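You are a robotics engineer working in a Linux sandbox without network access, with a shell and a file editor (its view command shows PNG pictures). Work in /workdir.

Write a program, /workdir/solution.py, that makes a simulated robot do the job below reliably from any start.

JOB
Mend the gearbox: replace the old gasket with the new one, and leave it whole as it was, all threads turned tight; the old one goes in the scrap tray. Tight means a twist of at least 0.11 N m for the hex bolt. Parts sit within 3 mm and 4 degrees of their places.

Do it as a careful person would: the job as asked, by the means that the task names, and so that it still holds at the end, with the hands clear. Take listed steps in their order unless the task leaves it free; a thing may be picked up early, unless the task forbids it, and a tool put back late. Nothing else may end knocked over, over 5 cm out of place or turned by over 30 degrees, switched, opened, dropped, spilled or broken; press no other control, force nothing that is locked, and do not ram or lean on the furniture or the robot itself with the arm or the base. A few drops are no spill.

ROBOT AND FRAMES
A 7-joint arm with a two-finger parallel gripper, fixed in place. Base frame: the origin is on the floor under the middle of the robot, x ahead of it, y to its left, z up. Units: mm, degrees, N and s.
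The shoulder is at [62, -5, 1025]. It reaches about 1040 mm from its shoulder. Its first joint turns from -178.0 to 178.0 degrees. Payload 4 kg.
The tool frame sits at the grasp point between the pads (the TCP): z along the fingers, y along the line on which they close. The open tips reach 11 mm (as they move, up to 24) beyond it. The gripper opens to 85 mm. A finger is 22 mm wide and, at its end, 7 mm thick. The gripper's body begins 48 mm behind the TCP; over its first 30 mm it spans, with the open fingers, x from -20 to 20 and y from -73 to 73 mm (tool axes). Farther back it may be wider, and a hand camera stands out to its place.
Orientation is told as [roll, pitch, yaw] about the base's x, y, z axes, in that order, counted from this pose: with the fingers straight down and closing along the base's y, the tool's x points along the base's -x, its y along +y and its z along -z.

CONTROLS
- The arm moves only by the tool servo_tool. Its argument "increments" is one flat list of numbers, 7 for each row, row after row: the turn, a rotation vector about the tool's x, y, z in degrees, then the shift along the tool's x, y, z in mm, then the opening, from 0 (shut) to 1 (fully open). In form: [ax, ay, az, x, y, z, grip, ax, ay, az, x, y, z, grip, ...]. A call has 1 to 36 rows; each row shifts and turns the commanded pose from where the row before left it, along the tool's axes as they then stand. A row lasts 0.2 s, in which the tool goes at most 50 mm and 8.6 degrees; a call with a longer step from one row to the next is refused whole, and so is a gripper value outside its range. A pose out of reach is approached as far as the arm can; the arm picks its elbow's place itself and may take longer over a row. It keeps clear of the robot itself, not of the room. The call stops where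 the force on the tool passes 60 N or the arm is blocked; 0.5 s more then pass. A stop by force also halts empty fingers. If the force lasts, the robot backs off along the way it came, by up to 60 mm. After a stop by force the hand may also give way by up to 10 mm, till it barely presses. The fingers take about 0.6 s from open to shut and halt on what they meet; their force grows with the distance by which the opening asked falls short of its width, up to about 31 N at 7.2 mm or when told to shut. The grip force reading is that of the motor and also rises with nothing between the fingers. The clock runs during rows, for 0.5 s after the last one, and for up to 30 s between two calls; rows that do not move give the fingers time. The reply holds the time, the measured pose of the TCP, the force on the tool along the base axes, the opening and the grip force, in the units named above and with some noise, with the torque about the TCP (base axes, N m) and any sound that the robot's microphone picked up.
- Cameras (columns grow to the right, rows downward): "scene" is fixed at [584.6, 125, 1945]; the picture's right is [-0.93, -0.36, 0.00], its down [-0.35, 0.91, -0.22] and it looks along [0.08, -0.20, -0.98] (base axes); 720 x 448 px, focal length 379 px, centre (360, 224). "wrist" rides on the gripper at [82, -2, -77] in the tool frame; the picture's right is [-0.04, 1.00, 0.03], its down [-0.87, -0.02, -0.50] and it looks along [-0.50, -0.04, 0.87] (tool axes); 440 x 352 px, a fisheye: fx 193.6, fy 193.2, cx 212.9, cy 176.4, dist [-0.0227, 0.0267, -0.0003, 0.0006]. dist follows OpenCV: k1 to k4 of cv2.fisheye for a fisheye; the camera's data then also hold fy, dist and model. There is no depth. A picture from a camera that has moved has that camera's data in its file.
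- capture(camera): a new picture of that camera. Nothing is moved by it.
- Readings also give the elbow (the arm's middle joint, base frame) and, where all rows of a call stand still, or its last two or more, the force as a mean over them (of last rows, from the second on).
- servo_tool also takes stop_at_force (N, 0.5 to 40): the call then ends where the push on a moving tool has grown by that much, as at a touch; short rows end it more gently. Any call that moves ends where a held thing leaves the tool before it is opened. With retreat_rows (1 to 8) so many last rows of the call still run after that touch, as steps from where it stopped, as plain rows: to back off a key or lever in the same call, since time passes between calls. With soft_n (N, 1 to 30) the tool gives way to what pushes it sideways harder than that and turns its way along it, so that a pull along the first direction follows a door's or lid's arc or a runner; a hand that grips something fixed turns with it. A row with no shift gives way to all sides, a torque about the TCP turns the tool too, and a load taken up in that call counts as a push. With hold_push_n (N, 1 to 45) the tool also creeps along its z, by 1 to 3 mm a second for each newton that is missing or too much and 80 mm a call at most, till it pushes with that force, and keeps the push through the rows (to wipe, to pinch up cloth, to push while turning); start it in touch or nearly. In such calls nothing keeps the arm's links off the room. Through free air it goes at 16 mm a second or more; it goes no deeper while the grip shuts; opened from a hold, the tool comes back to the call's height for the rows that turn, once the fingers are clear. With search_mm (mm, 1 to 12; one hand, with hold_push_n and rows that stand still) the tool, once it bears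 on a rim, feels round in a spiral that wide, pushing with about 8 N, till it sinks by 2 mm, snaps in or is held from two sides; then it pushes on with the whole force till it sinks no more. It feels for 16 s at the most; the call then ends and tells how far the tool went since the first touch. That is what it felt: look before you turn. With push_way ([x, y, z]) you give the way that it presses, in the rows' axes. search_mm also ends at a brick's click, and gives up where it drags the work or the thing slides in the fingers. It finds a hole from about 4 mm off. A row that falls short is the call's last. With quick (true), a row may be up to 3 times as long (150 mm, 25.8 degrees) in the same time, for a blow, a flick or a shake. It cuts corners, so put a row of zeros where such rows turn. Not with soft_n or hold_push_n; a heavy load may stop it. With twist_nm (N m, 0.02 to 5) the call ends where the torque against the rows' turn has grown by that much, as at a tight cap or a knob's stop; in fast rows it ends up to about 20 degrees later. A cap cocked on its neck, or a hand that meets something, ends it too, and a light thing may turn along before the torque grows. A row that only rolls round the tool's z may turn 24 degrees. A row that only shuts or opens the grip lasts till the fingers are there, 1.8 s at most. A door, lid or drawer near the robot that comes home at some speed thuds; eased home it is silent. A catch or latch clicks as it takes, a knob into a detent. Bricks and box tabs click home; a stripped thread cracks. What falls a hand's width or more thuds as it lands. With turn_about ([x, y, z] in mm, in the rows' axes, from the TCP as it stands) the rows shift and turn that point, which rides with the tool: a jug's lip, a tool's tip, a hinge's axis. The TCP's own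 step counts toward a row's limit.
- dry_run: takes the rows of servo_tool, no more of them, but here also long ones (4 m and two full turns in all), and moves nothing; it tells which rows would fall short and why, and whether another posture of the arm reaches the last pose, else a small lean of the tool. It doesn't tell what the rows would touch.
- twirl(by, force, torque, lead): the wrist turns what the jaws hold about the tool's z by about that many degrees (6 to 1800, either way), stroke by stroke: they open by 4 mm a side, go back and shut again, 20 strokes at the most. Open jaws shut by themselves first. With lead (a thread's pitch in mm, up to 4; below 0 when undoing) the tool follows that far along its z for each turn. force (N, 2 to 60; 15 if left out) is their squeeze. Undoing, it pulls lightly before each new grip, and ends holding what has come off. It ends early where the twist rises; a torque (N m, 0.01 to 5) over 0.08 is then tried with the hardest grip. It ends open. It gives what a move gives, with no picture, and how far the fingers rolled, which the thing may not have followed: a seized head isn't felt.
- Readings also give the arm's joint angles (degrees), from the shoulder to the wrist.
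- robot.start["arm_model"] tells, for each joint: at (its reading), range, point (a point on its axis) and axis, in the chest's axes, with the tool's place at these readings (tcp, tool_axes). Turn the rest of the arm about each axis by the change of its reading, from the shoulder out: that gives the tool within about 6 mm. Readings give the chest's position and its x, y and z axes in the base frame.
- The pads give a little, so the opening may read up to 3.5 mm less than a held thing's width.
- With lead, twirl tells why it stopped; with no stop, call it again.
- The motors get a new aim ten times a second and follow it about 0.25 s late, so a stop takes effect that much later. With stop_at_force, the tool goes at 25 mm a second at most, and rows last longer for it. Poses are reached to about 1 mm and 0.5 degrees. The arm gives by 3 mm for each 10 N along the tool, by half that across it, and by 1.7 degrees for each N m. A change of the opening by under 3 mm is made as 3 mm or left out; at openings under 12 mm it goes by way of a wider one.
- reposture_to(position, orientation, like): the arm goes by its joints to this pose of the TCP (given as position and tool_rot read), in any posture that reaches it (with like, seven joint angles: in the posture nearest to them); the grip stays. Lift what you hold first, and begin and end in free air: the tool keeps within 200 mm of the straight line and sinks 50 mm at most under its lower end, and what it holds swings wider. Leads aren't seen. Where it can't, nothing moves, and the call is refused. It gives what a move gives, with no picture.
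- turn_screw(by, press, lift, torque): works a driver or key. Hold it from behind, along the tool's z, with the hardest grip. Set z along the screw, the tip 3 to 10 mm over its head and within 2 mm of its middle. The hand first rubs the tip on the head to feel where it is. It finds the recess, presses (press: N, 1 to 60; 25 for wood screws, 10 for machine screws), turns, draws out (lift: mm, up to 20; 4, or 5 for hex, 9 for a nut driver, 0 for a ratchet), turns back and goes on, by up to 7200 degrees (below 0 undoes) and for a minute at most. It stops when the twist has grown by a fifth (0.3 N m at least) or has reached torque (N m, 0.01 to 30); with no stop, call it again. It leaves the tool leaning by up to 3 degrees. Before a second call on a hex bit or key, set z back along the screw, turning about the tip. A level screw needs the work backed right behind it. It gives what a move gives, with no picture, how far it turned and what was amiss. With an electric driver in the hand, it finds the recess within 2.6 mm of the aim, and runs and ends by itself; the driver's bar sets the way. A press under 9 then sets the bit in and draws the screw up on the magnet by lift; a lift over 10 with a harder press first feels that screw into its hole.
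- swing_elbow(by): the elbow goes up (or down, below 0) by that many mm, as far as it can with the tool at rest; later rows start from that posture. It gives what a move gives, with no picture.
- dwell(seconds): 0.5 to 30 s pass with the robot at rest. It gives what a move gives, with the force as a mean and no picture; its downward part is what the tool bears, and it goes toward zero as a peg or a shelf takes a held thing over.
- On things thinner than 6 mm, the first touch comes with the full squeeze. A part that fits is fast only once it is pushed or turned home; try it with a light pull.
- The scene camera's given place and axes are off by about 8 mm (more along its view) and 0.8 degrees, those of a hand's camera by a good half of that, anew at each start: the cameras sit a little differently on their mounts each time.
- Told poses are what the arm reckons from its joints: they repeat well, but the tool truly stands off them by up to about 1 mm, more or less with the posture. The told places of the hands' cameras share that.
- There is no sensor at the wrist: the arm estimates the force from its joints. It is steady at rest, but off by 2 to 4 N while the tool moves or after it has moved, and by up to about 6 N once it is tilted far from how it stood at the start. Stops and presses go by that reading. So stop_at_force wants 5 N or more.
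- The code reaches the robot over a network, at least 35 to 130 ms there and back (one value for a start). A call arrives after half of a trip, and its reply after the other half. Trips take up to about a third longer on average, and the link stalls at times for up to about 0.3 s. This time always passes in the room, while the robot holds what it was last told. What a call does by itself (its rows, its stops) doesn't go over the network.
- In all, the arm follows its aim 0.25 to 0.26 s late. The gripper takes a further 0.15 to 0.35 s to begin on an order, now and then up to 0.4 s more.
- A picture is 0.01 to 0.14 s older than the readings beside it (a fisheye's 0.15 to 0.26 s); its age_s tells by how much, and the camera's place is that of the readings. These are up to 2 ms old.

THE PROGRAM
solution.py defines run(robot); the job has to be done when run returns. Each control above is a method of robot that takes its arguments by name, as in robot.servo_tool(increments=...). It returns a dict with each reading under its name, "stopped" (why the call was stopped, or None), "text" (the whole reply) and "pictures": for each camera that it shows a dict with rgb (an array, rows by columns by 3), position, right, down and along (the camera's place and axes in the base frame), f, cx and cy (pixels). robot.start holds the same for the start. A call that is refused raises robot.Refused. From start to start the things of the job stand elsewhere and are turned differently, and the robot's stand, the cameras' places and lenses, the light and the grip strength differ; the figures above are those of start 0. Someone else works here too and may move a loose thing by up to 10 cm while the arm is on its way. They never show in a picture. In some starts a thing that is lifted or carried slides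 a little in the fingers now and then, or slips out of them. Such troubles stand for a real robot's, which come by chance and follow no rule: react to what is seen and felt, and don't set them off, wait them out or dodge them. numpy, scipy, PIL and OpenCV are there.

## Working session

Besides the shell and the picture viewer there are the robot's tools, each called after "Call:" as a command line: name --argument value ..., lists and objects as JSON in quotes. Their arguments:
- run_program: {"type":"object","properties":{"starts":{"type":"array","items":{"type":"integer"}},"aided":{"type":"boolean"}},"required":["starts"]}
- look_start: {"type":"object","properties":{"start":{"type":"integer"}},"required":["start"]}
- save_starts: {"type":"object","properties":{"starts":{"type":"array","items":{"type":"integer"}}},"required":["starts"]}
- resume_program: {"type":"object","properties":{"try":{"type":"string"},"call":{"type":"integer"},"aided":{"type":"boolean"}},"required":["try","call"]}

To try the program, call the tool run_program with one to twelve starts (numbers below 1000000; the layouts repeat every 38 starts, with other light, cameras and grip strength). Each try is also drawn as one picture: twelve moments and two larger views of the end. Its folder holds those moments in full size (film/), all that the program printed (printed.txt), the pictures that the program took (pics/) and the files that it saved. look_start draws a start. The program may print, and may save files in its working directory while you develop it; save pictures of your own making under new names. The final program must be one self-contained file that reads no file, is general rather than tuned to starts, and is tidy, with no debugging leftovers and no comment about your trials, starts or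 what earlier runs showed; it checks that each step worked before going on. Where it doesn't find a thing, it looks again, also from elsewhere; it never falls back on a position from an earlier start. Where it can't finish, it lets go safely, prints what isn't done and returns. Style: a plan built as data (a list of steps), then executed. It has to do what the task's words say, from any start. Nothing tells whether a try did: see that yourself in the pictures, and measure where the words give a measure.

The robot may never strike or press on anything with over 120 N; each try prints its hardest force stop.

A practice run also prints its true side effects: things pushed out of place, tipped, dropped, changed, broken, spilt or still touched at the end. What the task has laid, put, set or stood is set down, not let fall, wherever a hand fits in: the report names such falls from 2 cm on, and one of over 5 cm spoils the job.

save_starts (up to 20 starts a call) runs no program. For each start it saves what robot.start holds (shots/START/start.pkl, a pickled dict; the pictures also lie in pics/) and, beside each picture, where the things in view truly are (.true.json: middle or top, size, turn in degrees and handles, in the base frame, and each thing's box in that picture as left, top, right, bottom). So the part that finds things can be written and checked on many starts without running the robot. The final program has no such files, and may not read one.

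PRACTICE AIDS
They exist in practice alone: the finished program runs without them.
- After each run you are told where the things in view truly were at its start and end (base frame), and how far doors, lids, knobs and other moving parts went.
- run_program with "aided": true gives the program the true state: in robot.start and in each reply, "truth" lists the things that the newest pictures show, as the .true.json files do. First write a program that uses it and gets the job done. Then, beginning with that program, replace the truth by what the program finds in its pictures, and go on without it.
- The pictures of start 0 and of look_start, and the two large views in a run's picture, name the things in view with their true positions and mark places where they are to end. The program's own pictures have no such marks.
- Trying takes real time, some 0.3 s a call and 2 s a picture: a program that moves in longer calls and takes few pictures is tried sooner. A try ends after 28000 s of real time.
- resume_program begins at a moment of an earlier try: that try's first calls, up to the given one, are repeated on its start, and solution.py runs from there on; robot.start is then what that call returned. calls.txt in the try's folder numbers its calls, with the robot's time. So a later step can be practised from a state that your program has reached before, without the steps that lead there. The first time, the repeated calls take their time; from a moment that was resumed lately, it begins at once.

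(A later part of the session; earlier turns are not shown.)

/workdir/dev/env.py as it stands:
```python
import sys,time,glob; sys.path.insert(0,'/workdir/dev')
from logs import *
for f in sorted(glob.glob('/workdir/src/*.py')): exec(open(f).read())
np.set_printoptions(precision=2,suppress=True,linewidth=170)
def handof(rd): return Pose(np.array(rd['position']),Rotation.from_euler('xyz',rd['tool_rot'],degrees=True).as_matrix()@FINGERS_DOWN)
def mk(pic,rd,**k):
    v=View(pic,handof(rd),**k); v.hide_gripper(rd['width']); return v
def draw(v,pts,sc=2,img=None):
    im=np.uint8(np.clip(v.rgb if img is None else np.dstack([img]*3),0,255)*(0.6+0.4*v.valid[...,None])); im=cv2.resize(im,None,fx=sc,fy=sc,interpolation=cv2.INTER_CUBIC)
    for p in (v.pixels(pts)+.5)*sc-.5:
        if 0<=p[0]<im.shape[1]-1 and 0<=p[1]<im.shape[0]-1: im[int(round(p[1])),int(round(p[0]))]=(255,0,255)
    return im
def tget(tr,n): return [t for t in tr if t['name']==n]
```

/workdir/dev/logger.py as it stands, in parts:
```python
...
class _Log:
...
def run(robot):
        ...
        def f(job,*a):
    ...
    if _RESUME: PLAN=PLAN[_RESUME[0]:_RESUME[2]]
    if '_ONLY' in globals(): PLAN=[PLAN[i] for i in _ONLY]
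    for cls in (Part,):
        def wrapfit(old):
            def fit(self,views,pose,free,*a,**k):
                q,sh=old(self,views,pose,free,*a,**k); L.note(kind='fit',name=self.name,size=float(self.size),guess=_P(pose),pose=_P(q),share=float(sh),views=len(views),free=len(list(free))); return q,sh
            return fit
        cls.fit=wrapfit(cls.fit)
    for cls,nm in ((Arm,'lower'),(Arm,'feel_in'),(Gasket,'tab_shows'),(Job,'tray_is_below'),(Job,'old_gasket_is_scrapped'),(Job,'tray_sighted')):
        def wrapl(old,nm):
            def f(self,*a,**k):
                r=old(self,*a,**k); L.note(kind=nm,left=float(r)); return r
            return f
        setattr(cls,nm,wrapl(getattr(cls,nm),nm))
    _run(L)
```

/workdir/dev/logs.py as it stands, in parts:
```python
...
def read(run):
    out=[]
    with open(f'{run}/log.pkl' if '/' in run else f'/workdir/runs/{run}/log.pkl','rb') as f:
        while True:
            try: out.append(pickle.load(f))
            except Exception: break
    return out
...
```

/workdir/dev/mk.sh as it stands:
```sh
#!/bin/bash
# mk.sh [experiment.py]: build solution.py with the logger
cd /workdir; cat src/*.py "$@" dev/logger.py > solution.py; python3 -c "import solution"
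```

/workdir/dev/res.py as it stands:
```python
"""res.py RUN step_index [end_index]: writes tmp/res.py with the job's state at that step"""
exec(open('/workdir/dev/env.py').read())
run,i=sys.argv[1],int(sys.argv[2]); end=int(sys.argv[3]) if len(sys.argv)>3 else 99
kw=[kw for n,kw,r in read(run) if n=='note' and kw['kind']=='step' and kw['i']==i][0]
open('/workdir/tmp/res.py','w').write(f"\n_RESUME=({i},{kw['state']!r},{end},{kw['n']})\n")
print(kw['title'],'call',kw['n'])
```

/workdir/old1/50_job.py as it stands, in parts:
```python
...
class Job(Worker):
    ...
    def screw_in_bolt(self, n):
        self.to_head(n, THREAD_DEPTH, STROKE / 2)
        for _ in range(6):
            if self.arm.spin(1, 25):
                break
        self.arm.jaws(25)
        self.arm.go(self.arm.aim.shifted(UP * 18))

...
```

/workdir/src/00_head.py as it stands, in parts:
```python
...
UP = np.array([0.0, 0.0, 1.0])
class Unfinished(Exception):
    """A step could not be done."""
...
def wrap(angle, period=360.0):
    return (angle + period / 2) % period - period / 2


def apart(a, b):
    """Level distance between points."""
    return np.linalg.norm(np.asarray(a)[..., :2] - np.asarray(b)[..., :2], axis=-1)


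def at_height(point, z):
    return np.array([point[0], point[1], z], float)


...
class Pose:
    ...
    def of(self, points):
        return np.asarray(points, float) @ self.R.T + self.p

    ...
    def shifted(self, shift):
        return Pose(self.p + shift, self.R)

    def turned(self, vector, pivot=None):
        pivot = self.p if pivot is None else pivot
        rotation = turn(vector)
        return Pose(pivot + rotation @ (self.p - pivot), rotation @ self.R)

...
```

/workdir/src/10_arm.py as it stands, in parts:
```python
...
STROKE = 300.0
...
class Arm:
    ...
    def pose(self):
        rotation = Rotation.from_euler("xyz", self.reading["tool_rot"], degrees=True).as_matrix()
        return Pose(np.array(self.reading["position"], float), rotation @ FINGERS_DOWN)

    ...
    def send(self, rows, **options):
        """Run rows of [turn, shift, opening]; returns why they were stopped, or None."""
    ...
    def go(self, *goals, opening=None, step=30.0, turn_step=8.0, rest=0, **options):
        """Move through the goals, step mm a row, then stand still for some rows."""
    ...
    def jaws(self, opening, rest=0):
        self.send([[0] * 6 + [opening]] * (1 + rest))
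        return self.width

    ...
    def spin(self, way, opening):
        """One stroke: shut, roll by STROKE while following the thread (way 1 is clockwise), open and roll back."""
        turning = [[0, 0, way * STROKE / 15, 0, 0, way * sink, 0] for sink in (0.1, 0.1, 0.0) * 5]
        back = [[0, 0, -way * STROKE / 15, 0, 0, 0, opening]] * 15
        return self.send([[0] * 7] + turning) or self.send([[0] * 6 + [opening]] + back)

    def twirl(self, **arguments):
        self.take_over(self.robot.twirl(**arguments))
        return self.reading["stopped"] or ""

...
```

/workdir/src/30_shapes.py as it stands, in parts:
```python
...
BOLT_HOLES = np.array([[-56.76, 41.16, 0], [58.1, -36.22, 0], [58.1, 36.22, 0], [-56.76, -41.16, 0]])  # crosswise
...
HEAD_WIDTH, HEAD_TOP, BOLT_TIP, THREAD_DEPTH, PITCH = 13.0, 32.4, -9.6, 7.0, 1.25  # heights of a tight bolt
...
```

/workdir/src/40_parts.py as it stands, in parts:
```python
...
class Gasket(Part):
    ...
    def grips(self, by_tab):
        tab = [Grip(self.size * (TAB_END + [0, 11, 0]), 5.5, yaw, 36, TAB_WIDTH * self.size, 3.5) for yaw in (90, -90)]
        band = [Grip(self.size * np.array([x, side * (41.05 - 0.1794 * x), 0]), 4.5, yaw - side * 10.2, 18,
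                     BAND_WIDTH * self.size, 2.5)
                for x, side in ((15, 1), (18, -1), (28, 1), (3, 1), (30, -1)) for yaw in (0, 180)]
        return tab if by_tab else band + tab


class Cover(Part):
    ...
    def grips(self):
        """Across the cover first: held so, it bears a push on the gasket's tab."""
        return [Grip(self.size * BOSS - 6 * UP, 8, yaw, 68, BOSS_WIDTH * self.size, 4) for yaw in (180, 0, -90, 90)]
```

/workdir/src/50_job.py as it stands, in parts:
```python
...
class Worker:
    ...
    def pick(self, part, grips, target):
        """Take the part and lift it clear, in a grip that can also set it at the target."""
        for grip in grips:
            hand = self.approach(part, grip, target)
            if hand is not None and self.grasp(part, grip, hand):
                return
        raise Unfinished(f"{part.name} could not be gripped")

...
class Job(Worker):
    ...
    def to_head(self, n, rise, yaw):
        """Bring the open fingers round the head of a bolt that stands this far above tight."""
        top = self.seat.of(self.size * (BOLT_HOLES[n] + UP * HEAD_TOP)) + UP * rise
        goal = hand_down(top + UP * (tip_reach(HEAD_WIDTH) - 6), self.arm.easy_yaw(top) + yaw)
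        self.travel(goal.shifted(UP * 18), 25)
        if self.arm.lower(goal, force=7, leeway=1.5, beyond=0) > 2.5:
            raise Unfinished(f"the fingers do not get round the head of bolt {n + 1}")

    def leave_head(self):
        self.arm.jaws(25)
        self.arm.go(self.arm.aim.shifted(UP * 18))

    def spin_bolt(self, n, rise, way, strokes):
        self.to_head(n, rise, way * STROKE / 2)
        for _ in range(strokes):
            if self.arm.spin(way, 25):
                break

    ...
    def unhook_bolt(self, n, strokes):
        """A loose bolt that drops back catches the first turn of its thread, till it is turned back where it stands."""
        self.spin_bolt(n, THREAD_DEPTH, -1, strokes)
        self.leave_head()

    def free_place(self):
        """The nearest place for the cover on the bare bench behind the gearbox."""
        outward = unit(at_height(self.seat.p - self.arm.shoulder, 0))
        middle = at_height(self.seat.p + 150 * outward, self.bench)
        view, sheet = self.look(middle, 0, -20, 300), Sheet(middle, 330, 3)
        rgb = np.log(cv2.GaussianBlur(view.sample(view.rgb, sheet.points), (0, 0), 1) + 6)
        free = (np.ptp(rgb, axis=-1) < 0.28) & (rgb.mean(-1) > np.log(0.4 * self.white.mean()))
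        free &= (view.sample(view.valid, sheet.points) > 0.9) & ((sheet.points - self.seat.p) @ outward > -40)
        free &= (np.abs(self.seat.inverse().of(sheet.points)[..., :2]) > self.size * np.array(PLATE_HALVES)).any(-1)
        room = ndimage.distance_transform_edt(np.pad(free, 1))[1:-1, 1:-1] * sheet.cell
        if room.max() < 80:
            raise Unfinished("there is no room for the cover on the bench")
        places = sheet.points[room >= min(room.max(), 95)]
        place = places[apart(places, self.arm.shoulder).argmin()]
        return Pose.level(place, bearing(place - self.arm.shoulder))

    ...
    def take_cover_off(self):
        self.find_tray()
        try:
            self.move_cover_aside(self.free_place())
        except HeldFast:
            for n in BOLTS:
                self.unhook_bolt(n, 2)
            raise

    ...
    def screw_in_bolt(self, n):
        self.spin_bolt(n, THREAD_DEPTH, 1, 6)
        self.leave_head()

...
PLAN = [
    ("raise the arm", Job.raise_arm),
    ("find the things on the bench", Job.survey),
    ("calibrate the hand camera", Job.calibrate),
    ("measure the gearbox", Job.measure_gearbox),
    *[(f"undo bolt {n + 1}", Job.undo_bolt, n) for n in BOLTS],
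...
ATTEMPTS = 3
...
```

```bash
cd /workdir && cat > tmp/t9.py <<'EOF'
exec(open('/workdir/dev/env.py').read())
Q=lambda p:Pose(np.array(p[0]),np.array(p[1]))
for run in sys.argv[1:]:
    n=0; L=list(read(run)); print(run)
    S=[kw['state'] for name,kw,r in L if name=='note' and kw['kind']=='step'][-1]; H=Q(S['seat']).of(BOLT_HOLES*S['size'])
    prev=None
    for name,kw,r in L:
        if name in('start','note','mark'): continue
        n+=1
        if r.get('truth'):
            row=['-']*4
            for t in tget(r['truth'],'hex bolt'):
                row[int(apart(H,t['centre']).argmin())]='%.1f %.1f %.1f y%d t%s'%(*t['centre'],t['yaw'],t['tilt'])
            if row!=prev: print(n,name,' | '.join(row))
            prev=row
EOF
python3 tmp/t9.py 034_start13 029_start13
```

```text
034_start13
1 reposture_to 604.0 -37.0 862.0 y17 t0 | 524.0 -150.0 861.0 y39 t0 | 596.0 -152.0 861.0 y-146 t0 | 521.0 -35.0 861.0 y-150 t0
7 capture - | - | - | -
9 capture 604.0 -37.0 862.0 y17 t0 | 524.0 -150.0 861.0 y39 t0 | 596.0 -152.0 861.0 y-146 t0 | -
13 capture - | - | - | 521.0 -35.0 861.0 y-150 t0
15 capture 604.0 -37.0 862.0 y17 t0 | 524.0 -150.0 861.0 y39 t0 | 596.0 -152.0 861.0 y-146 t0 | 521.0 -35.0 861.0 y-150 t0
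24 servo_tool 604.0 -37.0 863.0 y-34 t0 | 524.0 -150.0 861.0 y39 t0 | 596.0 -152.0 861.0 y-146 t0 | 521.0 -35.0 861.0 y-150 t0
26 servo_tool 604.0 -37.0 864.0 y-93 t0 | 524.0 -150.0 861.0 y39 t0 | 596.0 -152.0 861.0 y-146 t0 | 521.0 -35.0 861.0 y-150 t0
28 servo_tool 604.0 -37.0 865.0 y-154 t0 | 524.0 -150.0 861.0 y39 t0 | 596.0 -152.0 861.0 y-146 t0 | 521.0 -35.0 861.0 y-150 t0
30 servo_tool 604.0 -37.0 866.0 y146 t0 | 524.0 -150.0 861.0 y39 t0 | 596.0 -152.0 861.0 y-146 t0 | 521.0 -35.0 861.0 y-150 t0
32 servo_tool 604.0 -37.0 867.0 y86 t0 | 524.0 -150.0 861.0 y39 t0 | 596.0 -152.0 861.0 y-146 t0 | 521.0 -35.0 861.0 y-150 t0
34 servo_tool 604.0 -37.0 868.0 y26 t0 | 524.0 -150.0 861.0 y39 t0 | 596.0 -152.0 861.0 y-146 t0 | 521.0 -35.0 861.0 y-150 t0
35 servo_tool 604.0 -37.0 867.0 y26 t0 | 524.0 -150.0 861.0 y39 t0 | 596.0 -152.0 861.0 y-146 t0 | 521.0 -35.0 861.0 y-150 t0
36 twirl 603.0 -37.0 873.0 y-24 t0 | 524.0 -150.0 861.0 y39 t0 | 596.0 -152.0 861.0 y-146 t0 | 521.0 -35.0 861.0 y-150 t0
37 servo_tool 604.0 -37.0 867.0 y-23 t0 | 524.0 -150.0 861.0 y39 t0 | 596.0 -152.0 861.0 y-146 t0 | 521.0 -35.0 861.0 y-150 t0
42 servo_tool 604.0 -37.0 867.0 y-21 t0 | 524.0 -150.0 861.0 y39 t0 | 596.0 -152.0 861.0 y-146 t0 | 521.0 -35.0 861.0 y-150 t0
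48 servo_tool 604.0 -37.0 867.0 y-21 t0 | 524.0 -150.0 862.0 y-23 t0 | 596.0 -152.0 861.0 y-146 t0 | 521.0 -35.0 861.0 y-150 t0
50 servo_tool 604.0 -37.0 867.0 y-21 t0 | 524.0 -150.0 863.0 y-87 t0 | 596.0 -152.0 861.0 y-146 t0 | 521.0 -35.0 861.0 y-150 t0
52 servo_tool 604.0 -37.0 867.0 y-21 t0 | 524.0 -150.0 863.0 y-168 t0 | 596.0 -152.0 861.0 y-146 t0 | 521.0 -35.0 861.0 y-150 t0
53 servo_tool 604.0 -37.0 867.0 y-21 t0 | 524.0 -150.0 863.0 y-167 t0 | 596.0 -152.0 861.0 y-146 t0 | 521.0 -35.0 861.0 y-150 t0
54 servo_tool 604.0 -37.0 867.0 y-21 t0 | 524.0 -150.0 864.0 y132 t0 | 596.0 -152.0 861.0 y-146 t0 | 521.0 -35.0 861.0 y-150 t0
56 servo_tool 604.0 -37.0 867.0 y-21 t0 | 524.0 -150.0 865.0 y72 t0 | 596.0 -152.0 861.0 y-146 t0 | 521.0 -35.0 861.0 y-150 t0
58 servo_tool 604.0 -37.0 867.0 y-21 t0 | 524.0 -150.0 866.0 y11 t0 | 596.0 -152.0 861.0 y-146 t0 | 521.0 -35.0 861.0 y-150 t0
59 servo_tool 604.0 -37.0 867.0 y-21 t0 | 524.0 -150.0 866.0 y12 t0 | 596.0 -152.0 861.0 y-146 t0 | 521.0 -35.0 861.0 y-150 t0
60 twirl 604.0 -37.0 867.0 y-21 t0 | 523.0 -150.0 872.0 y-38 t0 | 596.0 -152.0 861.0 y-146 t0 | 521.0 -35.0 861.0 y-150 t0
61 servo_tool 604.0 -37.0 867.0 y-21 t0 | 524.0 -150.0 867.0 y-37 t0 | 596.0 -152.0 861.0 y-146 t0 | 521.0 -35.0 861.0 y-150 t0
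66 servo_tool 604.0 -37.0 867.0 y-21 t0 | 524.0 -151.0 868.0 y-108 t0 | 596.0 -152.0 861.0 y-146 t0 | 521.0 -35.0 861.0 y-150 t0
67 servo_tool 604.0 -37.0 867.0 y-21 t0 | 524.0 -151.0 867.0 y-108 t0 | 596.0 -152.0 861.0 y-146 t0 | 521.0 -35.0 861.0 y-150 t0
72 servo_tool 604.0 -37.0 867.0 y-21 t0 | 524.0 -151.0 867.0 y-108 t0 | 596.0 -152.0 862.0 y134 t0 | 521.0 -35.0 861.0 y-150 t0
74 servo_tool 604.0 -37.0 867.0 y-21 t0 | 524.0 -151.0 867.0 y-108 t0 | 596.0 -152.0 863.0 y74 t0 | 521.0 -35.0 861.0 y-150 t0
76 servo_tool 604.0 -37.0 867.0 y-21 t0 | 524.0 -151.0 867.0 y-108 t0 | 596.0 -152.0 864.0 y14 t0 | 521.0 -35.0 861.0 y-150 t0
78 servo_tool 604.0 -37.0 867.0 y-21 t0 | 524.0 -151.0 867.0 y-108 t0 | 596.0 -152.0 865.0 y-46 t0 | 521.0 -35.0 861.0 y-150 t0
80 servo_tool 604.0 -37.0 867.0 y-21 t0 | 524.0 -151.0 867.0 y-108 t0 | 596.0 -152.0 866.0 y-106 t0 | 521.0 -35.0 861.0 y-150 t0
82 servo_tool 604.0 -37.0 867.0 y-21 t0 | 524.0 -151.0 867.0 y-108 t0 | 596.0 -152.0 867.0 y-166 t0 | 521.0 -35.0 861.0 y-150 t0
84 twirl 604.0 -37.0 867.0 y-21 t0 | 524.0 -151.0 867.0 y-108 t0 | 596.0 -153.0 873.0 y144 t0 | 521.0 -35.0 861.0 y-150 t0
85 servo_tool 604.0 -37.0 867.0 y-21 t0 | 524.0 -151.0 867.0 y-108 t0 | 596.0 -152.0 867.0 y148 t0 | 521.0 -35.0 861.0 y-150 t0
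90 servo_tool 604.0 -37.0 867.0 y-21 t0 | 524.0 -151.0 867.0 y-108 t0 | 596.0 -152.0 867.0 y151 t0 | 521.0 -35.0 861.0 y-150 t0
91 servo_tool 604.0 -37.0 867.0 y-21 t0 | 524.0 -151.0 867.0 y-108 t0 | 596.0 -152.0 867.0 y150 t0 | 521.0 -35.0 861.0 y-150 t0
96 servo_tool 604.0 -37.0 867.0 y-21 t0 | 524.0 -151.0 867.0 y-108 t0 | 596.0 -152.0 867.0 y150 t0 | 521.0 -35.0 862.0 y146 t0
98 servo_tool 604.0 -37.0 867.0 y-21 t0 | 524.0 -151.0 867.0 y-108 t0 | 596.0 -152.0 867.0 y150 t0 | 521.0 -35.0 863.0 y85 t0
100 servo_tool 604.0 -37.0 867.0 y-21 t0 | 524.0 -151.0 867.0 y-108 t0 | 596.0 -152.0 867.0 y150 t0 | 521.0 -35.0 864.0 y25 t0
102 servo_tool 604.0 -37.0 867.0 y-21 t0 | 524.0 -151.0 867.0 y-108 t0 | 596.0 -152.0 867.0 y150 t0 | 521.0 -35.0 865.0 y-35 t0
104 servo_tool 604.0 -37.0 867.0 y-21 t0 | 524.0 -151.0 867.0 y-108 t0 | 596.0 -152.0 867.0 y150 t0 | 521.0 -35.0 866.0 y-94 t0
106 servo_tool 604.0 -37.0 867.0 y-21 t0 | 524.0 -151.0 867.0 y-108 t0 | 596.0 -152.0 867.0 y150 t0 | 521.0 -35.0 867.0 y-155 t0
107 servo_tool 604.0 -37.0 867.0 y-21 t0 | 524.0 -151.0 867.0 y-108 t0 | 596.0 -152.0 867.0 y150 t0 | 521.0 -35.0 867.0 y-154 t0
108 twirl 604.0 -37.0 867.0 y-21 t0 | 524.0 -151.0 867.0 y-108 t0 | 596.0 -152.0 867.0 y150 t0 | 521.0 -35.0 874.0 y156 t0
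109 servo_tool 604.0 -37.0 867.0 y-21 t0 | 524.0 -151.0 867.0 y-108 t0 | 596.0 -152.0 867.0 y150 t0 | 521.0 -35.0 867.0 y154 t0
114 servo_tool 604.0 -37.0 867.0 y-21 t0 | 524.0 -151.0 867.0 y-108 t0 | 596.0 -152.0 867.0 y150 t0 | 521.0 -35.0 867.0 y157 t0
129 servo_tool 604.0 -37.0 867.0 y-22 t0 | 524.0 -150.0 867.0 y-126 t0 | 596.0 -152.0 867.0 y113 t0 | 521.0 -35.0 867.0 y154 t0
135 servo_tool 604.0 -37.0 867.0 y-21 t0 | 524.0 -150.0 867.0 y-126 t0 | 596.0 -152.0 867.0 y113 t0 | 521.0 -35.0 867.0 y154 t0
143 servo_tool 604.0 -37.0 867.0 y-21 t0 | 524.0 -150.0 867.0 y-124 t0 | 596.0 -152.0 867.0 y113 t0 | 521.0 -35.0 867.0 y154 t0
151 servo_tool 604.0 -37.0 867.0 y-21 t0 | 524.0 -150.0 867.0 y-124 t0 | 596.0 -152.0 867.0 y114 t0 | 521.0 -35.0 867.0 y154 t0
152 servo_tool 604.0 -37.0 867.0 y-21 t0 | 524.0 -150.0 867.0 y-124 t0 | 596.0 -152.0 867.0 y113 t0 | 521.0 -35.0 867.0 y154 t0
153 servo_tool 604.0 -37.0 867.0 y-21 t0 | 524.0 -150.0 867.0 y-124 t0 | 596.0 -152.0 867.0 y114 t0 | 521.0 -35.0 867.0 y154 t0
154 servo_tool 604.0 -37.0 867.0 y-21 t0 | 524.0 -150.0 867.0 y-124 t0 | 596.0 -152.0 867.0 y113 t0 | 521.0 -35.0 867.0 y154 t0
159 servo_tool 604.0 -37.0 867.0 y-21 t0 | 524.0 -150.0 867.0 y-124 t0 | 596.0 -152.0 867.0 y113 t0 | 521.0 -35.0 868.0 y86 t0
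160 servo_tool 604.0 -37.0 867.0 y-21 t0 | 524.0 -150.0 867.0 y-124 t0 | 596.0 -152.0 867.0 y113 t0 | 521.0 -35.0 867.0 y86 t0
161 servo_tool 604.0 -37.0 867.0 y-21 t0 | 524.0 -150.0 867.0 y-124 t0 | 596.0 -152.0 867.0 y113 t0 | 521.0 -35.0 868.0 y26 t0
162 servo_tool 604.0 -37.0 867.0 y-21 t0 | 524.0 -150.0 867.0 y-124 t0 | 596.0 -152.0 867.0 y113 t0 | 521.0 -35.0 867.0 y26 t0
168 capture - | 524.0 -150.0 867.0 y-124 t0 | 596.0 -152.0 867.0 y113 t0 | 521.0 -35.0 867.0 y26 t0
170 capture 604.0 -37.0 867.0 y-21 t0 | 524.0 -150.0 867.0 y-124 t0 | 596.0 -152.0 867.0 y113 t0 | 521.0 -35.0 867.0 y26 t0
176 servo_tool 604.0 -37.0 867.0 y-21 t0 | 523.0 -150.0 868.0 y-124 t1 | 596.0 -152.0 867.0 y113 t0 | 521.0 -35.0 868.0 y26 t1
177 servo_tool 604.0 -37.0 867.0 y-21 t0 | 523.0 -150.0 867.0 y-124 t0 | 596.0 -152.0 867.0 y113 t0 | 521.0 -35.0 867.0 y26 t0
190 servo_tool 604.0 -37.0 867.0 y-21 t0 | 524.0 -151.0 868.0 y177 t0 | 596.0 -152.0 867.0 y113 t0 | 521.0 -35.0 867.0 y26 t0
191 servo_tool 604.0 -37.0 867.0 y-21 t0 | 524.0 -151.0 867.0 y179 t0 | 596.0 -152.0 867.0 y113 t0 | 521.0 -35.0 867.0 y26 t0
192 servo_tool 604.0 -37.0 867.0 y-21 t0 | 524.0 -151.0 869.0 y131 t0 | 596.0 -152.0 867.0 y113 t0 | 521.0 -35.0 867.0 y26 t0
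193 servo_tool 604.0 -37.0 867.0 y-21 t0 | 524.0 -150.0 867.0 y151 t0 | 596.0 -152.0 867.0 y113 t0 | 521.0 -35.0 867.0 y26 t0
198 servo_tool 604.0 -37.0 867.0 y-21 t0 | 524.0 -150.0 867.0 y151 t0 | 596.0 -152.0 867.0 y114 t0 | 521.0 -35.0 867.0 y26 t0
199 servo_tool 604.0 -37.0 867.0 y-21 t0 | 524.0 -150.0 867.0 y151 t0 | 596.0 -152.0 867.0 y113 t0 | 521.0 -35.0 867.0 y26 t0
200 servo_tool 604.0 -37.0 867.0 y-21 t0 | 524.0 -150.0 867.0 y151 t0 | 596.0 -152.0 867.0 y114 t0 | 521.0 -35.0 867.0 y26 t0
201 servo_tool 604.0 -37.0 867.0 y-21 t0 | 524.0 -150.0 867.0 y151 t0 | 596.0 -152.0 867.0 y113 t0 | 521.0 -35.0 867.0 y26 t0
206 servo_tool 604.0 -37.0 867.0 y-21 t0 | 524.0 -150.0 867.0 y151 t0 | 596.0 -152.0 867.0 y113 t0 | 521.0 -35.0 868.0 y-34 t1
207 servo_tool 604.0 -37.0 867.0 y-21 t0 | 524.0 -150.0 867.0 y151 t0 | 596.0 -152.0 867.0 y113 t0 | 521.0 -35.0 867.0 y-34 t0
208 servo_tool 604.0 -37.0 867.0 y-21 t0 | 524.0 -150.0 867.0 y151 t0 | 596.0 -152.0 867.0 y113 t0 | 521.0 -35.0 868.0 y-94 t0
209 servo_tool 604.0 -37.0 867.0 y-21 t0 | 524.0 -150.0 867.0 y151 t0 | 596.0 -152.0 867.0 y113 t0 | 521.0 -35.0 867.0 y-94 t0
215 capture - | 524.0 -150.0 867.0 y151 t0 | 596.0 -152.0 867.0 y113 t0 | 521.0 -35.0 867.0 y-94 t0
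217 capture 604.0 -37.0 867.0 y-21 t0 | 524.0 -150.0 867.0 y151 t0 | 596.0 -152.0 867.0 y113 t0 | 521.0 -35.0 867.0 y-94 t0
223 servo_tool 604.0 -37.0 867.0 y-21 t0 | 523.0 -150.0 867.0 y151 t0 | 596.0 -152.0 867.0 y113 t0 | 521.0 -35.0 867.0 y-94 t0
224 servo_tool 604.0 -37.0 867.0 y-21 t0 | 524.0 -150.0 867.0 y151 t0 | 596.0 -152.0 867.0 y113 t0 | 521.0 -35.0 867.0 y-94 t0
237 servo_tool 604.0 -37.0 867.0 y-21 t0 | 524.0 -151.0 868.0 y70 t0 | 596.0 -152.0 867.0 y113 t0 | 521.0 -35.0 867.0 y-94 t0
238 servo_tool 604.0 -37.0 867.0 y-21 t0 | 524.0 -151.0 867.0 y71 t0 | 596.0 -152.0 867.0 y113 t0 | 521.0 -35.0 867.0 y-94 t0
239 servo_tool 604.0 -37.0 867.0 y-21 t0 | 524.0 -151.0 868.0 y12 t0 | 596.0 -152.0 867.0 y113 t0 | 521.0 -35.0 867.0 y-94 t0
240 servo_tool 604.0 -37.0 867.0 y-21 t0 | 524.0 -151.0 867.0 y12 t0 | 596.0 -152.0 867.0 y113 t0 | 521.0 -35.0 867.0 y-94 t0
245 servo_tool 604.0 -37.0 867.0 y-21 t0 | 524.0 -151.0 867.0 y12 t0 | 596.0 -152.0 867.0 y114 t0 | 521.0 -35.0 867.0 y-94 t0
246 servo_tool 604.0 -37.0 867.0 y-21 t0 | 524.0 -151.0 867.0 y12 t0 | 596.0 -152.0 867.0 y113 t0 | 521.0 -35.0 867.0 y-94 t0
247 servo_tool 604.0 -37.0 867.0 y-21 t0 | 524.0 -151.0 867.0 y12 t0 | 596.0 -152.0 867.0 y114 t0 | 521.0 -35.0 867.0 y-94 t0
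248 servo_tool 604.0 -37.0 867.0 y-21 t0 | 524.0 -151.0 867.0 y12 t0 | 596.0 -152.0 867.0 y113 t0 | 521.0 -35.0 867.0 y-94 t0
253 servo_tool 604.0 -37.0 867.0 y-21 t0 | 524.0 -151.0 867.0 y12 t0 | 596.0 -152.0 867.0 y113 t0 | 521.0 -35.0 868.0 y-154 t0
254 servo_tool 604.0 -37.0 867.0 y-21 t0 | 524.0 -151.0 867.0 y12 t0 | 596.0 -152.0 867.0 y113 t0 | 521.0 -35.0 867.0 y-154 t0
255 servo_tool 604.0 -37.0 867.0 y-21 t0 | 524.0 -151.0 867.0 y12 t0 | 596.0 -152.0 867.0 y113 t0 | 521.0 -35.0 868.0 y145 t1
256 servo_tool 604.0 -37.0 867.0 y-21 t0 | 524.0 -151.0 867.0 y12 t0 | 596.0 -152.0 867.0 y113 t0 | 521.0 -35.0 867.0 y145 t0
029_start13
1 reposture_to 604.0 -37.0 862.0 y17 t0 | 524.0 -150.0 861.0 y39 t0 | 596.0 -152.0 861.0 y-146 t0 | 521.0 -35.0 861.0 y-150 t0
7 capture - | - | - | -
9 capture 604.0 -37.0 862.0 y17 t0 | 524.0 -150.0 861.0 y39 t0 | 596.0 -152.0 861.0 y-146 t0 | -
13 capture - | - | - | 521.0 -35.0 861.0 y-150 t0
15 capture 604.0 -37.0 862.0 y17 t0 | 524.0 -150.0 861.0 y39 t0 | 596.0 -152.0 861.0 y-146 t0 | 521.0 -35.0 861.0 y-150 t0
24 servo_tool 604.0 -37.0 863.0 y-34 t0 | 524.0 -150.0 861.0 y39 t0 | 596.0 -152.0 861.0 y-146 t0 | 521.0 -35.0 861.0 y-150 t0
26 servo_tool 604.0 -37.0 864.0 y-94 t0 | 524.0 -150.0 861.0 y39 t0 | 596.0 -152.0 861.0 y-146 t0 | 521.0 -35.0 861.0 y-150 t0
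28 servo_tool 604.0 -37.0 865.0 y-154 t0 | 524.0 -150.0 861.0 y39 t0 | 596.0 -152.0 861.0 y-146 t0 | 521.0 -35.0 861.0 y-150 t0
30 servo_tool 604.0 -37.0 866.0 y146 t0 | 524.0 -150.0 861.0 y39 t0 | 596.0 -152.0 861.0 y-146 t0 | 521.0 -35.0 861.0 y-150 t0
32 servo_tool 604.0 -37.0 867.0 y86 t0 | 524.0 -150.0 861.0 y39 t0 | 596.0 -152.0 861.0 y-146 t0 | 521.0 -35.0 861.0 y-150 t0
34 servo_tool 604.0 -37.0 868.0 y26 t0 | 524.0 -150.0 861.0 y39 t0 | 596.0 -152.0 861.0 y-146 t0 | 521.0 -35.0 861.0 y-150 t0
35 servo_tool 604.0 -37.0 867.0 y26 t0 | 524.0 -150.0 861.0 y39 t0 | 596.0 -152.0 861.0 y-146 t0 | 521.0 -35.0 861.0 y-150 t0
36 twirl 604.0 -37.0 873.0 y-24 t0 | 524.0 -150.0 861.0 y39 t0 | 596.0 -152.0 861.0 y-146 t0 | 521.0 -35.0 861.0 y-150 t0
37 servo_tool 604.0 -37.0 867.0 y-23 t0 | 524.0 -150.0 861.0 y39 t0 | 596.0 -152.0 861.0 y-146 t0 | 521.0 -35.0 861.0 y-150 t0
42 servo_tool 604.0 -37.0 867.0 y-23 t0 | 524.0 -150.0 862.0 y-23 t0 | 596.0 -152.0 861.0 y-146 t0 | 521.0 -35.0 861.0 y-150 t0
44 servo_tool 604.0 -37.0 867.0 y-23 t0 | 524.0 -150.0 863.0 y-87 t0 | 596.0 -152.0 861.0 y-146 t0 | 521.0 -35.0 861.0 y-150 t0
46 servo_tool 604.0 -37.0 867.0 y-23 t0 | 524.0 -150.0 863.0 y-167 t0 | 596.0 -152.0 861.0 y-146 t0 | 521.0 -35.0 861.0 y-150 t0
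48 servo_tool 604.0 -37.0 867.0 y-23 t0 | 524.0 -150.0 864.0 y132 t0 | 596.0 -152.0 861.0 y-146 t0 | 521.0 -35.0 861.0 y-150 t0
50 servo_tool 604.0 -37.0 867.0 y-23 t0 | 524.0 -150.0 865.0 y72 t0 | 596.0 -152.0 861.0 y-146 t0 | 521.0 -35.0 861.0 y-150 t0
52 servo_tool 604.0 -37.0 867.0 y-23 t0 | 524.0 -150.0 866.0 y12 t0 | 596.0 -152.0 861.0 y-146 t0 | 521.0 -35.0 861.0 y-150 t0
54 twirl 604.0 -37.0 867.0 y-23 t0 | 523.0 -150.0 872.0 y-38 t0 | 596.0 -152.0 861.0 y-146 t0 | 521.0 -35.0 861.0 y-150 t0
55 servo_tool 604.0 -37.0 867.0 y-23 t0 | 524.0 -150.0 867.0 y-38 t0 | 596.0 -152.0 861.0 y-146 t0 | 521.0 -35.0 861.0 y-150 t0
60 servo_tool 604.0 -37.0 867.0 y-23 t0 | 524.0 -150.0 867.0 y-38 t0 | 596.0 -152.0 862.0 y134 t0 | 521.0 -35.0 861.0 y-150 t0
62 servo_tool 604.0 -37.0 867.0 y-23 t0 | 524.0 -150.0 867.0 y-38 t0 | 596.0 -152.0 863.0 y74 t0 | 521.0 -35.0 861.0 y-150 t0
64 servo_tool 604.0 -37.0 867.0 y-23 t0 | 524.0 -150.0 867.0 y-38 t0 | 596.0 -152.0 864.0 y14 t0 | 521.0 -35.0 861.0 y-150 t0
66 servo_tool 604.0 -37.0 867.0 y-23 t0 | 524.0 -150.0 867.0 y-38 t0 | 596.0 -152.0 865.0 y-46 t0 | 521.0 -35.0 861.0 y-150 t0
68 servo_tool 604.0 -37.0 867.0 y-23 t0 | 524.0 -150.0 867.0 y-38 t0 | 596.0 -152.0 866.0 y-106 t0 | 521.0 -35.0 861.0 y-150 t0
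70 servo_tool 604.0 -37.0 867.0 y-23 t0 | 524.0 -150.0 867.0 y-38 t0 | 596.0 -152.0 867.0 y-166 t0 | 521.0 -35.0 861.0 y-150 t0
72 twirl 604.0 -37.0 867.0 y-23 t0 | 524.0 -150.0 867.0 y-38 t0 | 596.0 -151.0 873.0 y144 t0 | 521.0 -35.0 861.0 y-150 t0
73 servo_tool 604.0 -37.0 867.0 y-23 t0 | 524.0 -150.0 867.0 y-38 t0 | 596.0 -152.0 867.0 y145 t0 | 521.0 -35.0 861.0 y-150 t0
78 servo_tool 604.0 -37.0 867.0 y-23 t0 | 524.0 -150.0 867.0 y-38 t0 | 596.0 -152.0 867.0 y145 t0 | 521.0 -35.0 862.0 y146 t0
79 servo_tool 604.0 -37.0 867.0 y-23 t0 | 524.0 -150.0 867.0 y-38 t0 | 596.0 -152.0 867.0 y145 t0 | 521.0 -35.0 862.0 y147 t0
80 servo_tool 604.0 -37.0 867.0 y-23 t0 | 524.0 -150.0 867.0 y-38 t0 | 596.0 -152.0 867.0 y145 t0 | 521.0 -35.0 863.0 y86 t0
82 servo_tool 604.0 -37.0 867.0 y-23 t0 | 524.0 -150.0 867.0 y-38 t0 | 596.0 -152.0 867.0 y145 t0 | 521.0 -35.0 864.0 y25 t0
84 servo_tool 604.0 -37.0 867.0 y-23 t0 | 524.0 -150.0 867.0 y-38 t0 | 596.0 -152.0 867.0 y145 t0 | 521.0 -35.0 865.0 y-34 t0
86 servo_tool 604.0 -37.0 867.0 y-23 t0 | 524.0 -150.0 867.0 y-38 t0 | 596.0 -152.0 867.0 y145 t0 | 521.0 -35.0 866.0 y-95 t0
88 servo_tool 604.0 -37.0 867.0 y-23 t0 | 524.0 -150.0 867.0 y-38 t0 | 596.0 -152.0 867.0 y145 t0 | 521.0 -35.0 867.0 y-154 t0
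89 servo_tool 604.0 -37.0 867.0 y-23 t0 | 524.0 -150.0 867.0 y-38 t0 | 596.0 -152.0 867.0 y145 t0 | 521.0 -35.0 867.0 y-153 t0
90 twirl 604.0 -37.0 867.0 y-23 t0 | 524.0 -150.0 867.0 y-38 t0 | 596.0 -152.0 867.0 y145 t0 | 521.0 -35.0 873.0 y155 t0
91 servo_tool 604.0 -37.0 867.0 y-23 t0 | 524.0 -150.0 867.0 y-38 t0 | 596.0 -152.0 867.0 y145 t0 | 521.0 -35.0 867.0 y155 t0
111 twirl 604.0 -37.0 873.0 y-83 t0 | 524.0 -150.0 867.0 y-38 t0 | 596.0 -152.0 867.0 y145 t0 | 521.0 -35.0 867.0 y155 t0
112 servo_tool 604.0 -37.0 867.0 y-85 t0 | 524.0 -150.0 867.0 y-38 t0 | 596.0 -152.0 867.0 y145 t0 | 521.0 -35.0 867.0 y155 t0
117 twirl 604.0 -37.0 867.0 y-85 t0 | 524.0 -151.0 872.0 y-100 t0 | 596.0 -152.0 867.0 y145 t0 | 521.0 -35.0 867.0 y155 t0
118 servo_tool 604.0 -37.0 867.0 y-85 t0 | 524.0 -150.0 867.0 y-94 t0 | 596.0 -152.0 867.0 y145 t0 | 521.0 -35.0 867.0 y155 t0
123 twirl 604.0 -37.0 867.0 y-85 t0 | 524.0 -150.0 867.0 y-94 t0 | 596.0 -152.0 873.0 y84 t0 | 521.0 -35.0 867.0 y155 t0
124 servo_tool 604.0 -37.0 867.0 y-85 t0 | 524.0 -150.0 867.0 y-94 t0 | 596.0 -152.0 867.0 y84 t0 | 521.0 -35.0 867.0 y155 t0
129 twirl 604.0 -37.0 867.0 y-85 t0 | 524.0 -150.0 867.0 y-94 t0 | 596.0 -152.0 867.0 y84 t0 | 521.0 -35.0 873.0 y96 t0
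130 servo_tool 604.0 -37.0 867.0 y-85 t0 | 524.0 -150.0 867.0 y-94 t0 | 596.0 -152.0 867.0 y84 t0 | 521.0 -35.0 867.0 y96 t0
136 capture - | 524.0 -150.0 867.0 y-94 t0 | 596.0 -152.0 867.0 y84 t0 | 521.0 -35.0 867.0 y96 t0
138 capture 604.0 -37.0 867.0 y-85 t0 | 524.0 -150.0 867.0 y-94 t0 | 596.0 -152.0 867.0 y84 t0 | 521.0 -35.0 867.0 y96 t0
150 twirl 604.0 -37.0 867.0 y-86 t0 | 524.0 -150.0 867.0 y-94 t0 | 596.0 -152.0 867.0 y84 t0 | 521.0 -35.0 867.0 y96 t0
158 capture - | 524.0 -150.0 867.0 y-94 t0 | 596.0 -152.0 867.0 y84 t0 | 521.0 -35.0 867.0 y96 t0
160 capture 604.0 -37.0 867.0 y-86 t0 | 524.0 -150.0 867.0 y-94 t0 | 596.0 -152.0 867.0 y84 t0 | 521.0 -35.0 867.0 y96 t0
172 twirl 604.0 -37.0 873.0 y-145 t0 | 524.0 -150.0 867.0 y-94 t0 | 596.0 -152.0 867.0 y84 t0 | 521.0 -35.0 867.0 y96 t0
173 servo_tool 604.0 -37.0 867.0 y-144 t0 | 524.0 -150.0 867.0 y-94 t0 | 596.0 -152.0 867.0 y84 t0 | 521.0 -35.0 867.0 y96 t0
178 twirl 604.0 -37.0 867.0 y-144 t0 | 524.0 -150.0 867.0 y-96 t0 | 596.0 -152.0 867.0 y84 t0 | 521.0 -35.0 867.0 y96 t0
179 twirl 604.0 -37.0 867.0 y-144 t0 | 524.0 -150.0 867.0 y-95 t0 | 596.0 -152.0 867.0 y84 t0 | 521.0 -35.0 867.0 y96 t0
180 twirl 604.0 -37.0 867.0 y-144 t0 | 524.0 -150.0 867.0 y-96 t0 | 596.0 -152.0 867.0 y84 t0 | 521.0 -35.0 867.0 y96 t0
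```

```bash
cd /workdir && python3 dev/res.py 034_start13 4 5 && cat > tmp/ex22.py <<'EOF'
def _test(job):
    arm=job.arm; robot=arm.robot; h=arm.pose; h=Pose(at_height(h.p,903.0),h.R)
    def say(tag):
        r=arm.reading; t=min(robot.truth['hex bolt'],key=lambda t:apart(t['centre'],h.p)); print(tag,'dz%.1f'%(r['position'][2]-h.p[2]),'F',r['contact_force'][2],'w',r['width'],'bolt',t['centre'][2],int(t['yaw']),t['tilt'],r.get('sound',''),(r['stopped'] or '')[:20])
    def roll(a,sink=0):
        k=int(abs(a)//10)+1; arm.send([[0,0,a/k,0,0,sink/k,arm.opening]]*k)
    def pull(tag,top=10):
        p=arm.aim; out=[]
        for z in range(2,top+1,2):
            arm.go(p.shifted(UP*z),step=1,rest=2); r=arm.reading; t=min(robot.truth['hex bolt'],key=lambda t:apart(t['centre'],h.p)); out.append('%d:%.1f/%d'%(z,r['contact_force'][2],t['centre'][2]-867))
        print(tag,*out); return p
    arm.opening=25; arm.go(h,step=2); arm.jaws(0); say('grip')
    p=pull('jammed'); arm.go(p,step=1); say('back')
    roll(-30); say('ccw30'); roll(60); say('cw60'); roll(-60); say('ccw60'); roll(-60,-2); say('ccw60 up')
    p=pull('after'); arm.go(p.shifted(-UP*2),step=1); say('back'); arm.jaws(25); say('open')
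    for i in range(3):
        arm.jaws(0); p=pull('setdown'); arm.go(p,step=1); arm.jaws(25); say('open')
        arm.jaws(0); roll(-30); say('ccw30'); p=pull('after ccw'); arm.go(p,step=1); arm.jaws(25); say('open')
PLAN[4]=('test',_test)
EOF
dev/mk.sh tmp/res.py tmp/ex22.py
```

```text
undo bolt 1 call 21
```

Call:
resume_program --try "034_start13" --call 43 --aided true

```text
start 13: the program ran to its end; ended at 280 s after 71 calls; force stops 0; side effects: the hand isn't clear of gc bolt1; picture: runs/035_start13/film.png
truly, at the start (base frame, mm): new gasket middle [613.0, 198.0, 812.0], turned -92.0 degrees; side cover middle [564.0, -99.0, 868.0], turned -91.0 degrees; hex bolt middle [604.0, -37.0, 862.0], turned 17.0 degrees; hex bolt middle [521.0, -35.0, 861.0], turned -150.0 degrees; hex bolt middle [596.0, -152.0, 861.0], turned -146.0 degrees; hex bolt middle [524.0, -150.0, 861.0], turned 39.0 degrees; old gasket middle [553.0, -98.0, 847.0], turned -91.0 degrees; scrap top [552.0, -351.0, 798.0], turned -100.0 degrees; scrap tray middle [552.0, -351.0, 810.0], turned -100.0 degrees; bolt block middle [568.0, 35.0, 814.0], turned 78.0 degrees
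truly, at the end (base frame, mm): new gasket middle [613.0, 198.0, 812.0], turned -92.0 degrees; side cover middle [564.0, -99.0, 868.0], turned -91.0 degrees; hex bolt middle [604.0, -37.0, 867.0], turned 26.0 degrees; hex bolt middle [596.0, -152.0, 861.0], turned -146.0 degrees; old gasket middle [553.0, -98.0, 847.0], turned -91.0 degrees; scrap top [552.0, -351.0, 798.0], turned -100.0 degrees; bolt block middle [568.0, 35.0, 814.0], turned 78.0 degrees; gasket rest middle [620.0, 203.0, 803.0], turned -93.0 degrees; scrap tray middle [552.0, -351.0, 810.0], turned -100.0 degrees; fuel tap middle [891.0, 230.0, 958.0], turned to 0.1 degrees (shut 0.0, open 60.0); choke lever middle [891.0, 230.0, 986.0], turned to -0.0 degrees (shut 0.0, open 45.0); throttle lever middle [953.0, 127.0, 1026.0], turned to 0.0 degrees (shut 0.0, open 30.0)
truly, parts that move: choke lever turns from 0 (shut) to 45 (open) degrees: -0 at the start, -0 to -0 on the way, -0 at the end; fuel tap turns from 0 (shut) to 60 (open) degrees: 0.1 at the start, 0.1 to 0.1 on the way, 0.1 at the end; throttle lever turns from 0 (shut) to 30 (open) degrees: 0 at the start, 0 to 0 on the way, 0 at the end
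grip dz0.0 F -0.6 w 13.3 bolt 867.0 -22 0  
jammed 2:-1.5/3 4:-0.5/4 6:-1.6/6 8:-2.4/8 10:-2.6/10
back dz0.4 F 0.5 w 12.5 bolt 867.0 -36 0  
ccw30 dz0.3 F -0.2 w 14.0 bolt 867.0 -36 0  
cw60 dz0.1 F 0.6 w 14.0 bolt 867.0 -96 0  
ccw60 dz0.3 F 2.1 w 14.0 bolt 867.0 -36 0  
ccw60 up dz2.4 F -0.5 w 14.0 bolt 869.0 24 0  
after 2:-1.9/4 4:-3.5/6 6:-0.4/8 8:-0.7/10 10:-1.0/12
back dz0.4 F 1.2 w 14.0 bolt 867.0 24 0  
open dz0.4 F 1.1 w 25.0 bolt 867.0 24 0  
setdown 2:-1.6/0 4:-2.0/4 6:-1.9/5 8:-2.9/8 10:-2.2/10
open dz-0.5 F 1.2 w 25.0 bolt 867.0 24 0  
ccw30 dz-0.4 F 0.1 w 12.1 bolt 867.0 26 0  
after ccw 2:-1.6/3 4:-1.5/5 6:-1.4/6 8:-1.0/8 10:-0.9/11
open dz0.1 F 0.4 w 25.4 bolt 867.0 26 0  
setdown 2:-2.0/2 4:-2.5/4 6:-3.5/6 8:-3.9/8 10:-3.2/10
open dz0.2 F 1.3 w 25.4 bolt 867.0 26 0  
ccw30 dz0.1 F 1.5 w 14.0 bolt 867.0 26 0  
after ccw 2:-0.2/2 4:-0.8/4 6:-0.5/6 8:-0.4/8 10:-1.1/11
open dz0.3 F 0.4 w 25.0 bolt 867.0 26 0  
setdown 2:-1.5/2 4:-2.0/4 6:-2.3/6 8:-2.1/8 10:-1.8/10
open dz0.6 F 0.9 w 25.0 bolt 867.0 26 0  
ccw30 dz0.5 F 0.6 w 12.1 bolt 867.0 26 0  
after ccw 2:-0.9/3 4:-2.1/4 6:-1.6/6 8:-1.8/7 10:-1.9/10
open dz-0.3 F 1.0 w 25.4 bolt 867.0 26 0  
The gearbox is mended.
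```

```bash
cd /workdir && cat > tmp/ex22.py <<'EOF'
def _test(job):
    arm=job.arm; robot=arm.robot; h=arm.pose; h=Pose(at_height(h.p,903.0),h.R)
    def bolt(): return min(robot.truth['hex bolt'],key=lambda t:apart(t['centre'],h.p))
    def roll(a,sink=0):
        k=int(abs(a)//10)+1; arm.send([[0,0,round(a/k,1),0,0,round(sink/k,1),arm.opening]]*k)
    def up(z): arm.go(arm.aim.shifted(UP*z),step=1,rest=2)
    def probe(tag):
        y=bolt()['yaw']; roll(-20); print(tag,'followed %.0f'%wrap(bolt()['yaw']-y),'w',arm.width,'F',arm.reading['contact_force'][2],'dz %.1f'%(arm.pose.p[2]-h.p[2]))
    def regrip():
        arm.jaws(25); y=bolt()['yaw']; arm.go(h.turned(UP*(60+wrap(y-26,60))),step=2,rest=2); arm.jaws(0)
    arm.opening=25; arm.go(h,step=2)
    for z in (0.5,1,1.5,2,2.5,3,4):
        regrip(); up(7); up(-7); regrip(); z0=arm.pose.p[2]; up(z); z1=arm.pose.p[2]; up(-z); regrip(); up(-0.5); probe('lift %.1f (%.1f)'%(z,z1-z0))
    for a in (0,5,10,20,30):
        regrip(); up(7); up(-7); regrip(); up(1.2); probe('  freeing'); regrip(); roll(a); roll(-a); up(-0.5); probe('cw %d'%a)
    for z in (1,2,4):
        regrip(); up(7); up(-7); regrip(); up(1.2); probe('  freeing'); regrip(); up(-z); up(z); regrip(); up(-0.5); probe('press %d'%z)
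PLAN[4]=('test',_test)
EOF
dev/mk.sh tmp/res.py tmp/ex22.py
```

```text
(no output)
```

Call:
resume_program --try "034_start13" --call 43 --aided true

```text
start 13: the program ran to its end; ended at 528 s after 252 calls; force stops 0; side effects: gc bolt1 is still touched; picture: runs/036_start13/film.png
truly, at the start (base frame, mm): new gasket middle [613.0, 198.0, 812.0], turned -92.0 degrees; side cover middle [564.0, -99.0, 868.0], turned -91.0 degrees; hex bolt middle [604.0, -37.0, 862.0], turned 17.0 degrees; hex bolt middle [521.0, -35.0, 861.0], turned -150.0 degrees; hex bolt middle [596.0, -152.0, 861.0], turned -146.0 degrees; hex bolt middle [524.0, -150.0, 861.0], turned 39.0 degrees; old gasket middle [553.0, -98.0, 847.0], turned -91.0 degrees; scrap top [552.0, -351.0, 798.0], turned -100.0 degrees; scrap tray middle [552.0, -351.0, 810.0], turned -100.0 degrees; bolt block middle [568.0, 35.0, 814.0], turned 78.0 degrees
truly, at the end (base frame, mm): new gasket middle [613.0, 198.0, 812.0], turned -92.0 degrees; side cover middle [564.0, -99.0, 868.0], turned -91.0 degrees; hex bolt middle [604.0, -37.0, 867.0], turned -15.0 degrees; hex bolt middle [521.0, -35.0, 861.0], turned -150.0 degrees; hex bolt middle [596.0, -152.0, 861.0], turned -146.0 degrees; hex bolt middle [524.0, -150.0, 861.0], turned 39.0 degrees; old gasket middle [553.0, -98.0, 847.0], turned -91.0 degrees; scrap top [552.0, -351.0, 798.0], turned -100.0 degrees; bolt block middle [568.0, 35.0, 814.0], turned 78.0 degrees; gasket rest middle [620.0, 203.0, 803.0], turned -93.0 degrees; scrap tray middle [552.0, -351.0, 810.0], turned -100.0 degrees; fuel tap middle [891.0, 230.0, 958.0], turned to 0.1 degrees (shut 0.0, open 60.0); choke lever middle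 [891.0, 230.0, 986.0], turned to -0.0 degrees (shut 0.0, open 45.0); throttle lever middle [953.0, 127.0, 1026.0], turned to 0.0 degrees (shut 0.0, open 30.0)
truly, parts that move: fuel tap turns from 0 (shut) to 60 (open) degrees: 0.1 at the start, 0.1 to 0.1 on the way, 0.1 at the end; choke lever turns from 0 (shut) to 45 (open) degrees: -0 at the start, -0 to -0 on the way, -0 at the end; throttle lever turns from 0 (shut) to 30 (open) degrees: 0 at the start, 0 to 0 on the way, 0 at the end
lift 0.5 (0.0) followed 0 w 13.7 F -0.6 dz -0.1
lift 1.0 (2.3) followed 20 w 12.1 F 0.7 dz -0.4
lift 1.5 (0.0) followed 20 w 12.1 F 4.0 dz 0.5
lift 2.0 (2.0) followed 20 w 12.1 F 0.5 dz -0.4
lift 2.5 (3.3) followed 20 w 12.1 F 2.7 dz 0.2
lift 3.0 (2.5) followed 20 w 12.1 F 2.6 dz 0.4
lift 4.0 (3.3) followed 20 w 12.1 F 3.2 dz 0.7
  freeing followed 22 w 12.5 F -1.0 dz 1.9
cw 0 followed 20 w 12.1 F 1.3 dz 0.6
  freeing followed 20 w 12.1 F -0.7 dz 2.0
cw 5 followed 20 w 12.1 F 2.1 dz 0.6
  freeing followed 20 w 12.1 F -0.6 dz 1.0
cw 10 followed 20 w 12.1 F 2.1 dz 0.5
  freeing followed 20 w 12.1 F -0.9 dz 1.3
cw 20 followed 0 w 14.0 F 0.9 dz 0.0
  freeing followed 20 w 12.1 F -0.7 dz 0.9
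cw 30 followed 0 w 13.7 F -1.1 dz 0.1
  freeing followed 20 w 12.1 F -1.8 dz 1.5
press 1 followed 20 w 12.1 F 0.6 dz 0.5
  freeing followed 20 w 12.1 F -0.9 dz 1.1
press 2 followed 20 w 12.1 F 1.1 dz 0.2
  freeing followed 23 w 12.5 F -0.3 dz 1.8
press 4 followed 20 w 12.1 F -1.8 dz -0.1
The gearbox is mended.
```

```bash
cd /workdir && python3 - <<'EOF'
s=open('src/50_job.py').read()
a=s.index('    def spin_bolt(self'); b=s.index('    def free_place(self):')
s=s[:a]+'''    def spin_bolt(self, n, way, strokes):
        for _ in range(strokes):
            if self.arm.spin(way, 25):
                raise Unfinished(f"the hand was stopped in turning bolt {n + 1}")

    def undo_bolt(self, n, rise=0.0, strokes=7):
        """Turn a bolt off its thread; it stays in its hole in the cover."""
        self.to_head(n, rise, -STROKE / 2)
        for count in (strokes, 1, 1):
            self.spin_bolt(n, -1, count)
            pull = self.arm.tug(25)
            if pull < 2:
                break
        self.leave_head()
        if pull >= 2:
            raise Unfinished(f"bolt {n + 1} does not come off its thread")

'''+s[b:]
s=s.replace("self.unhook_bolt(n, 2)","self.undo_bolt(n, THREAD_DEPTH - 1, 2)")
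s=s.replace('''        self.spin_bolt(n, THREAD_DEPTH, 1, 6)
''','''        self.to_head(n, THREAD_DEPTH, STROKE / 2)
        self.spin_bolt(n, 1, 6)
''')
open('src/50_job.py','w').write(s)
s=open('src/10_arm.py').read()
s=s.replace('''    def twirl(self''','''    def tug(self, opening):
        """Draw a bolt off the end of its thread, so little that it does not catch again. Returns the pull that it bore."""
        start = self.aim
        raised = start.shifted(UP * 2.5)
        self.jaws(0)
        self.go(raised, raised, raised.turned(UP * 60), rest=6)
        pulling = self.reading["contact_force"][2]
        self.jaws(opening, rest=6)
        pull = self.reading["contact_force"][2] - pulling
        self.go(start)
        return pull

    def twirl(self''')
open('src/10_arm.py','w').write(s)
s=open('dev/logger.py').read()
s=s.replace("(Arm,'feel_in'),","(Arm,'feel_in'),(Arm,'tug'),")
open('dev/logger.py','w').write(s)
EOF
python3 dev/res.py 034_start22 4 5 && cat > tmp/ex22.py <<'EOF'
def _test(job):
    arm=job.arm; robot=arm.robot
    def bolt(): return min(robot.truth['hex bolt'],key=lambda t:apart(t['centre'],arm.pose.p))
    for n in range(4):
        job.to_head(n,0,-150); out=[]
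        for k in (1,2,1,3,1,0):
            job.spin_bolt(n,-1,k); y=bolt()['yaw']; p=arm.tug(25); out.append('%.1f(z%d y%+d)'%(p,bolt()['centre'][2],wrap(bolt()['yaw']-y)))
        job.leave_head(); print(*out)
    job.pick(job.cover,job.cover.grips(),job.seat)
PLAN[4]=('test',_test); ATTEMPTS=1
EOF
dev/mk.sh tmp/res.py tmp/ex22.py
```

```text
undo bolt 1 call 21
```

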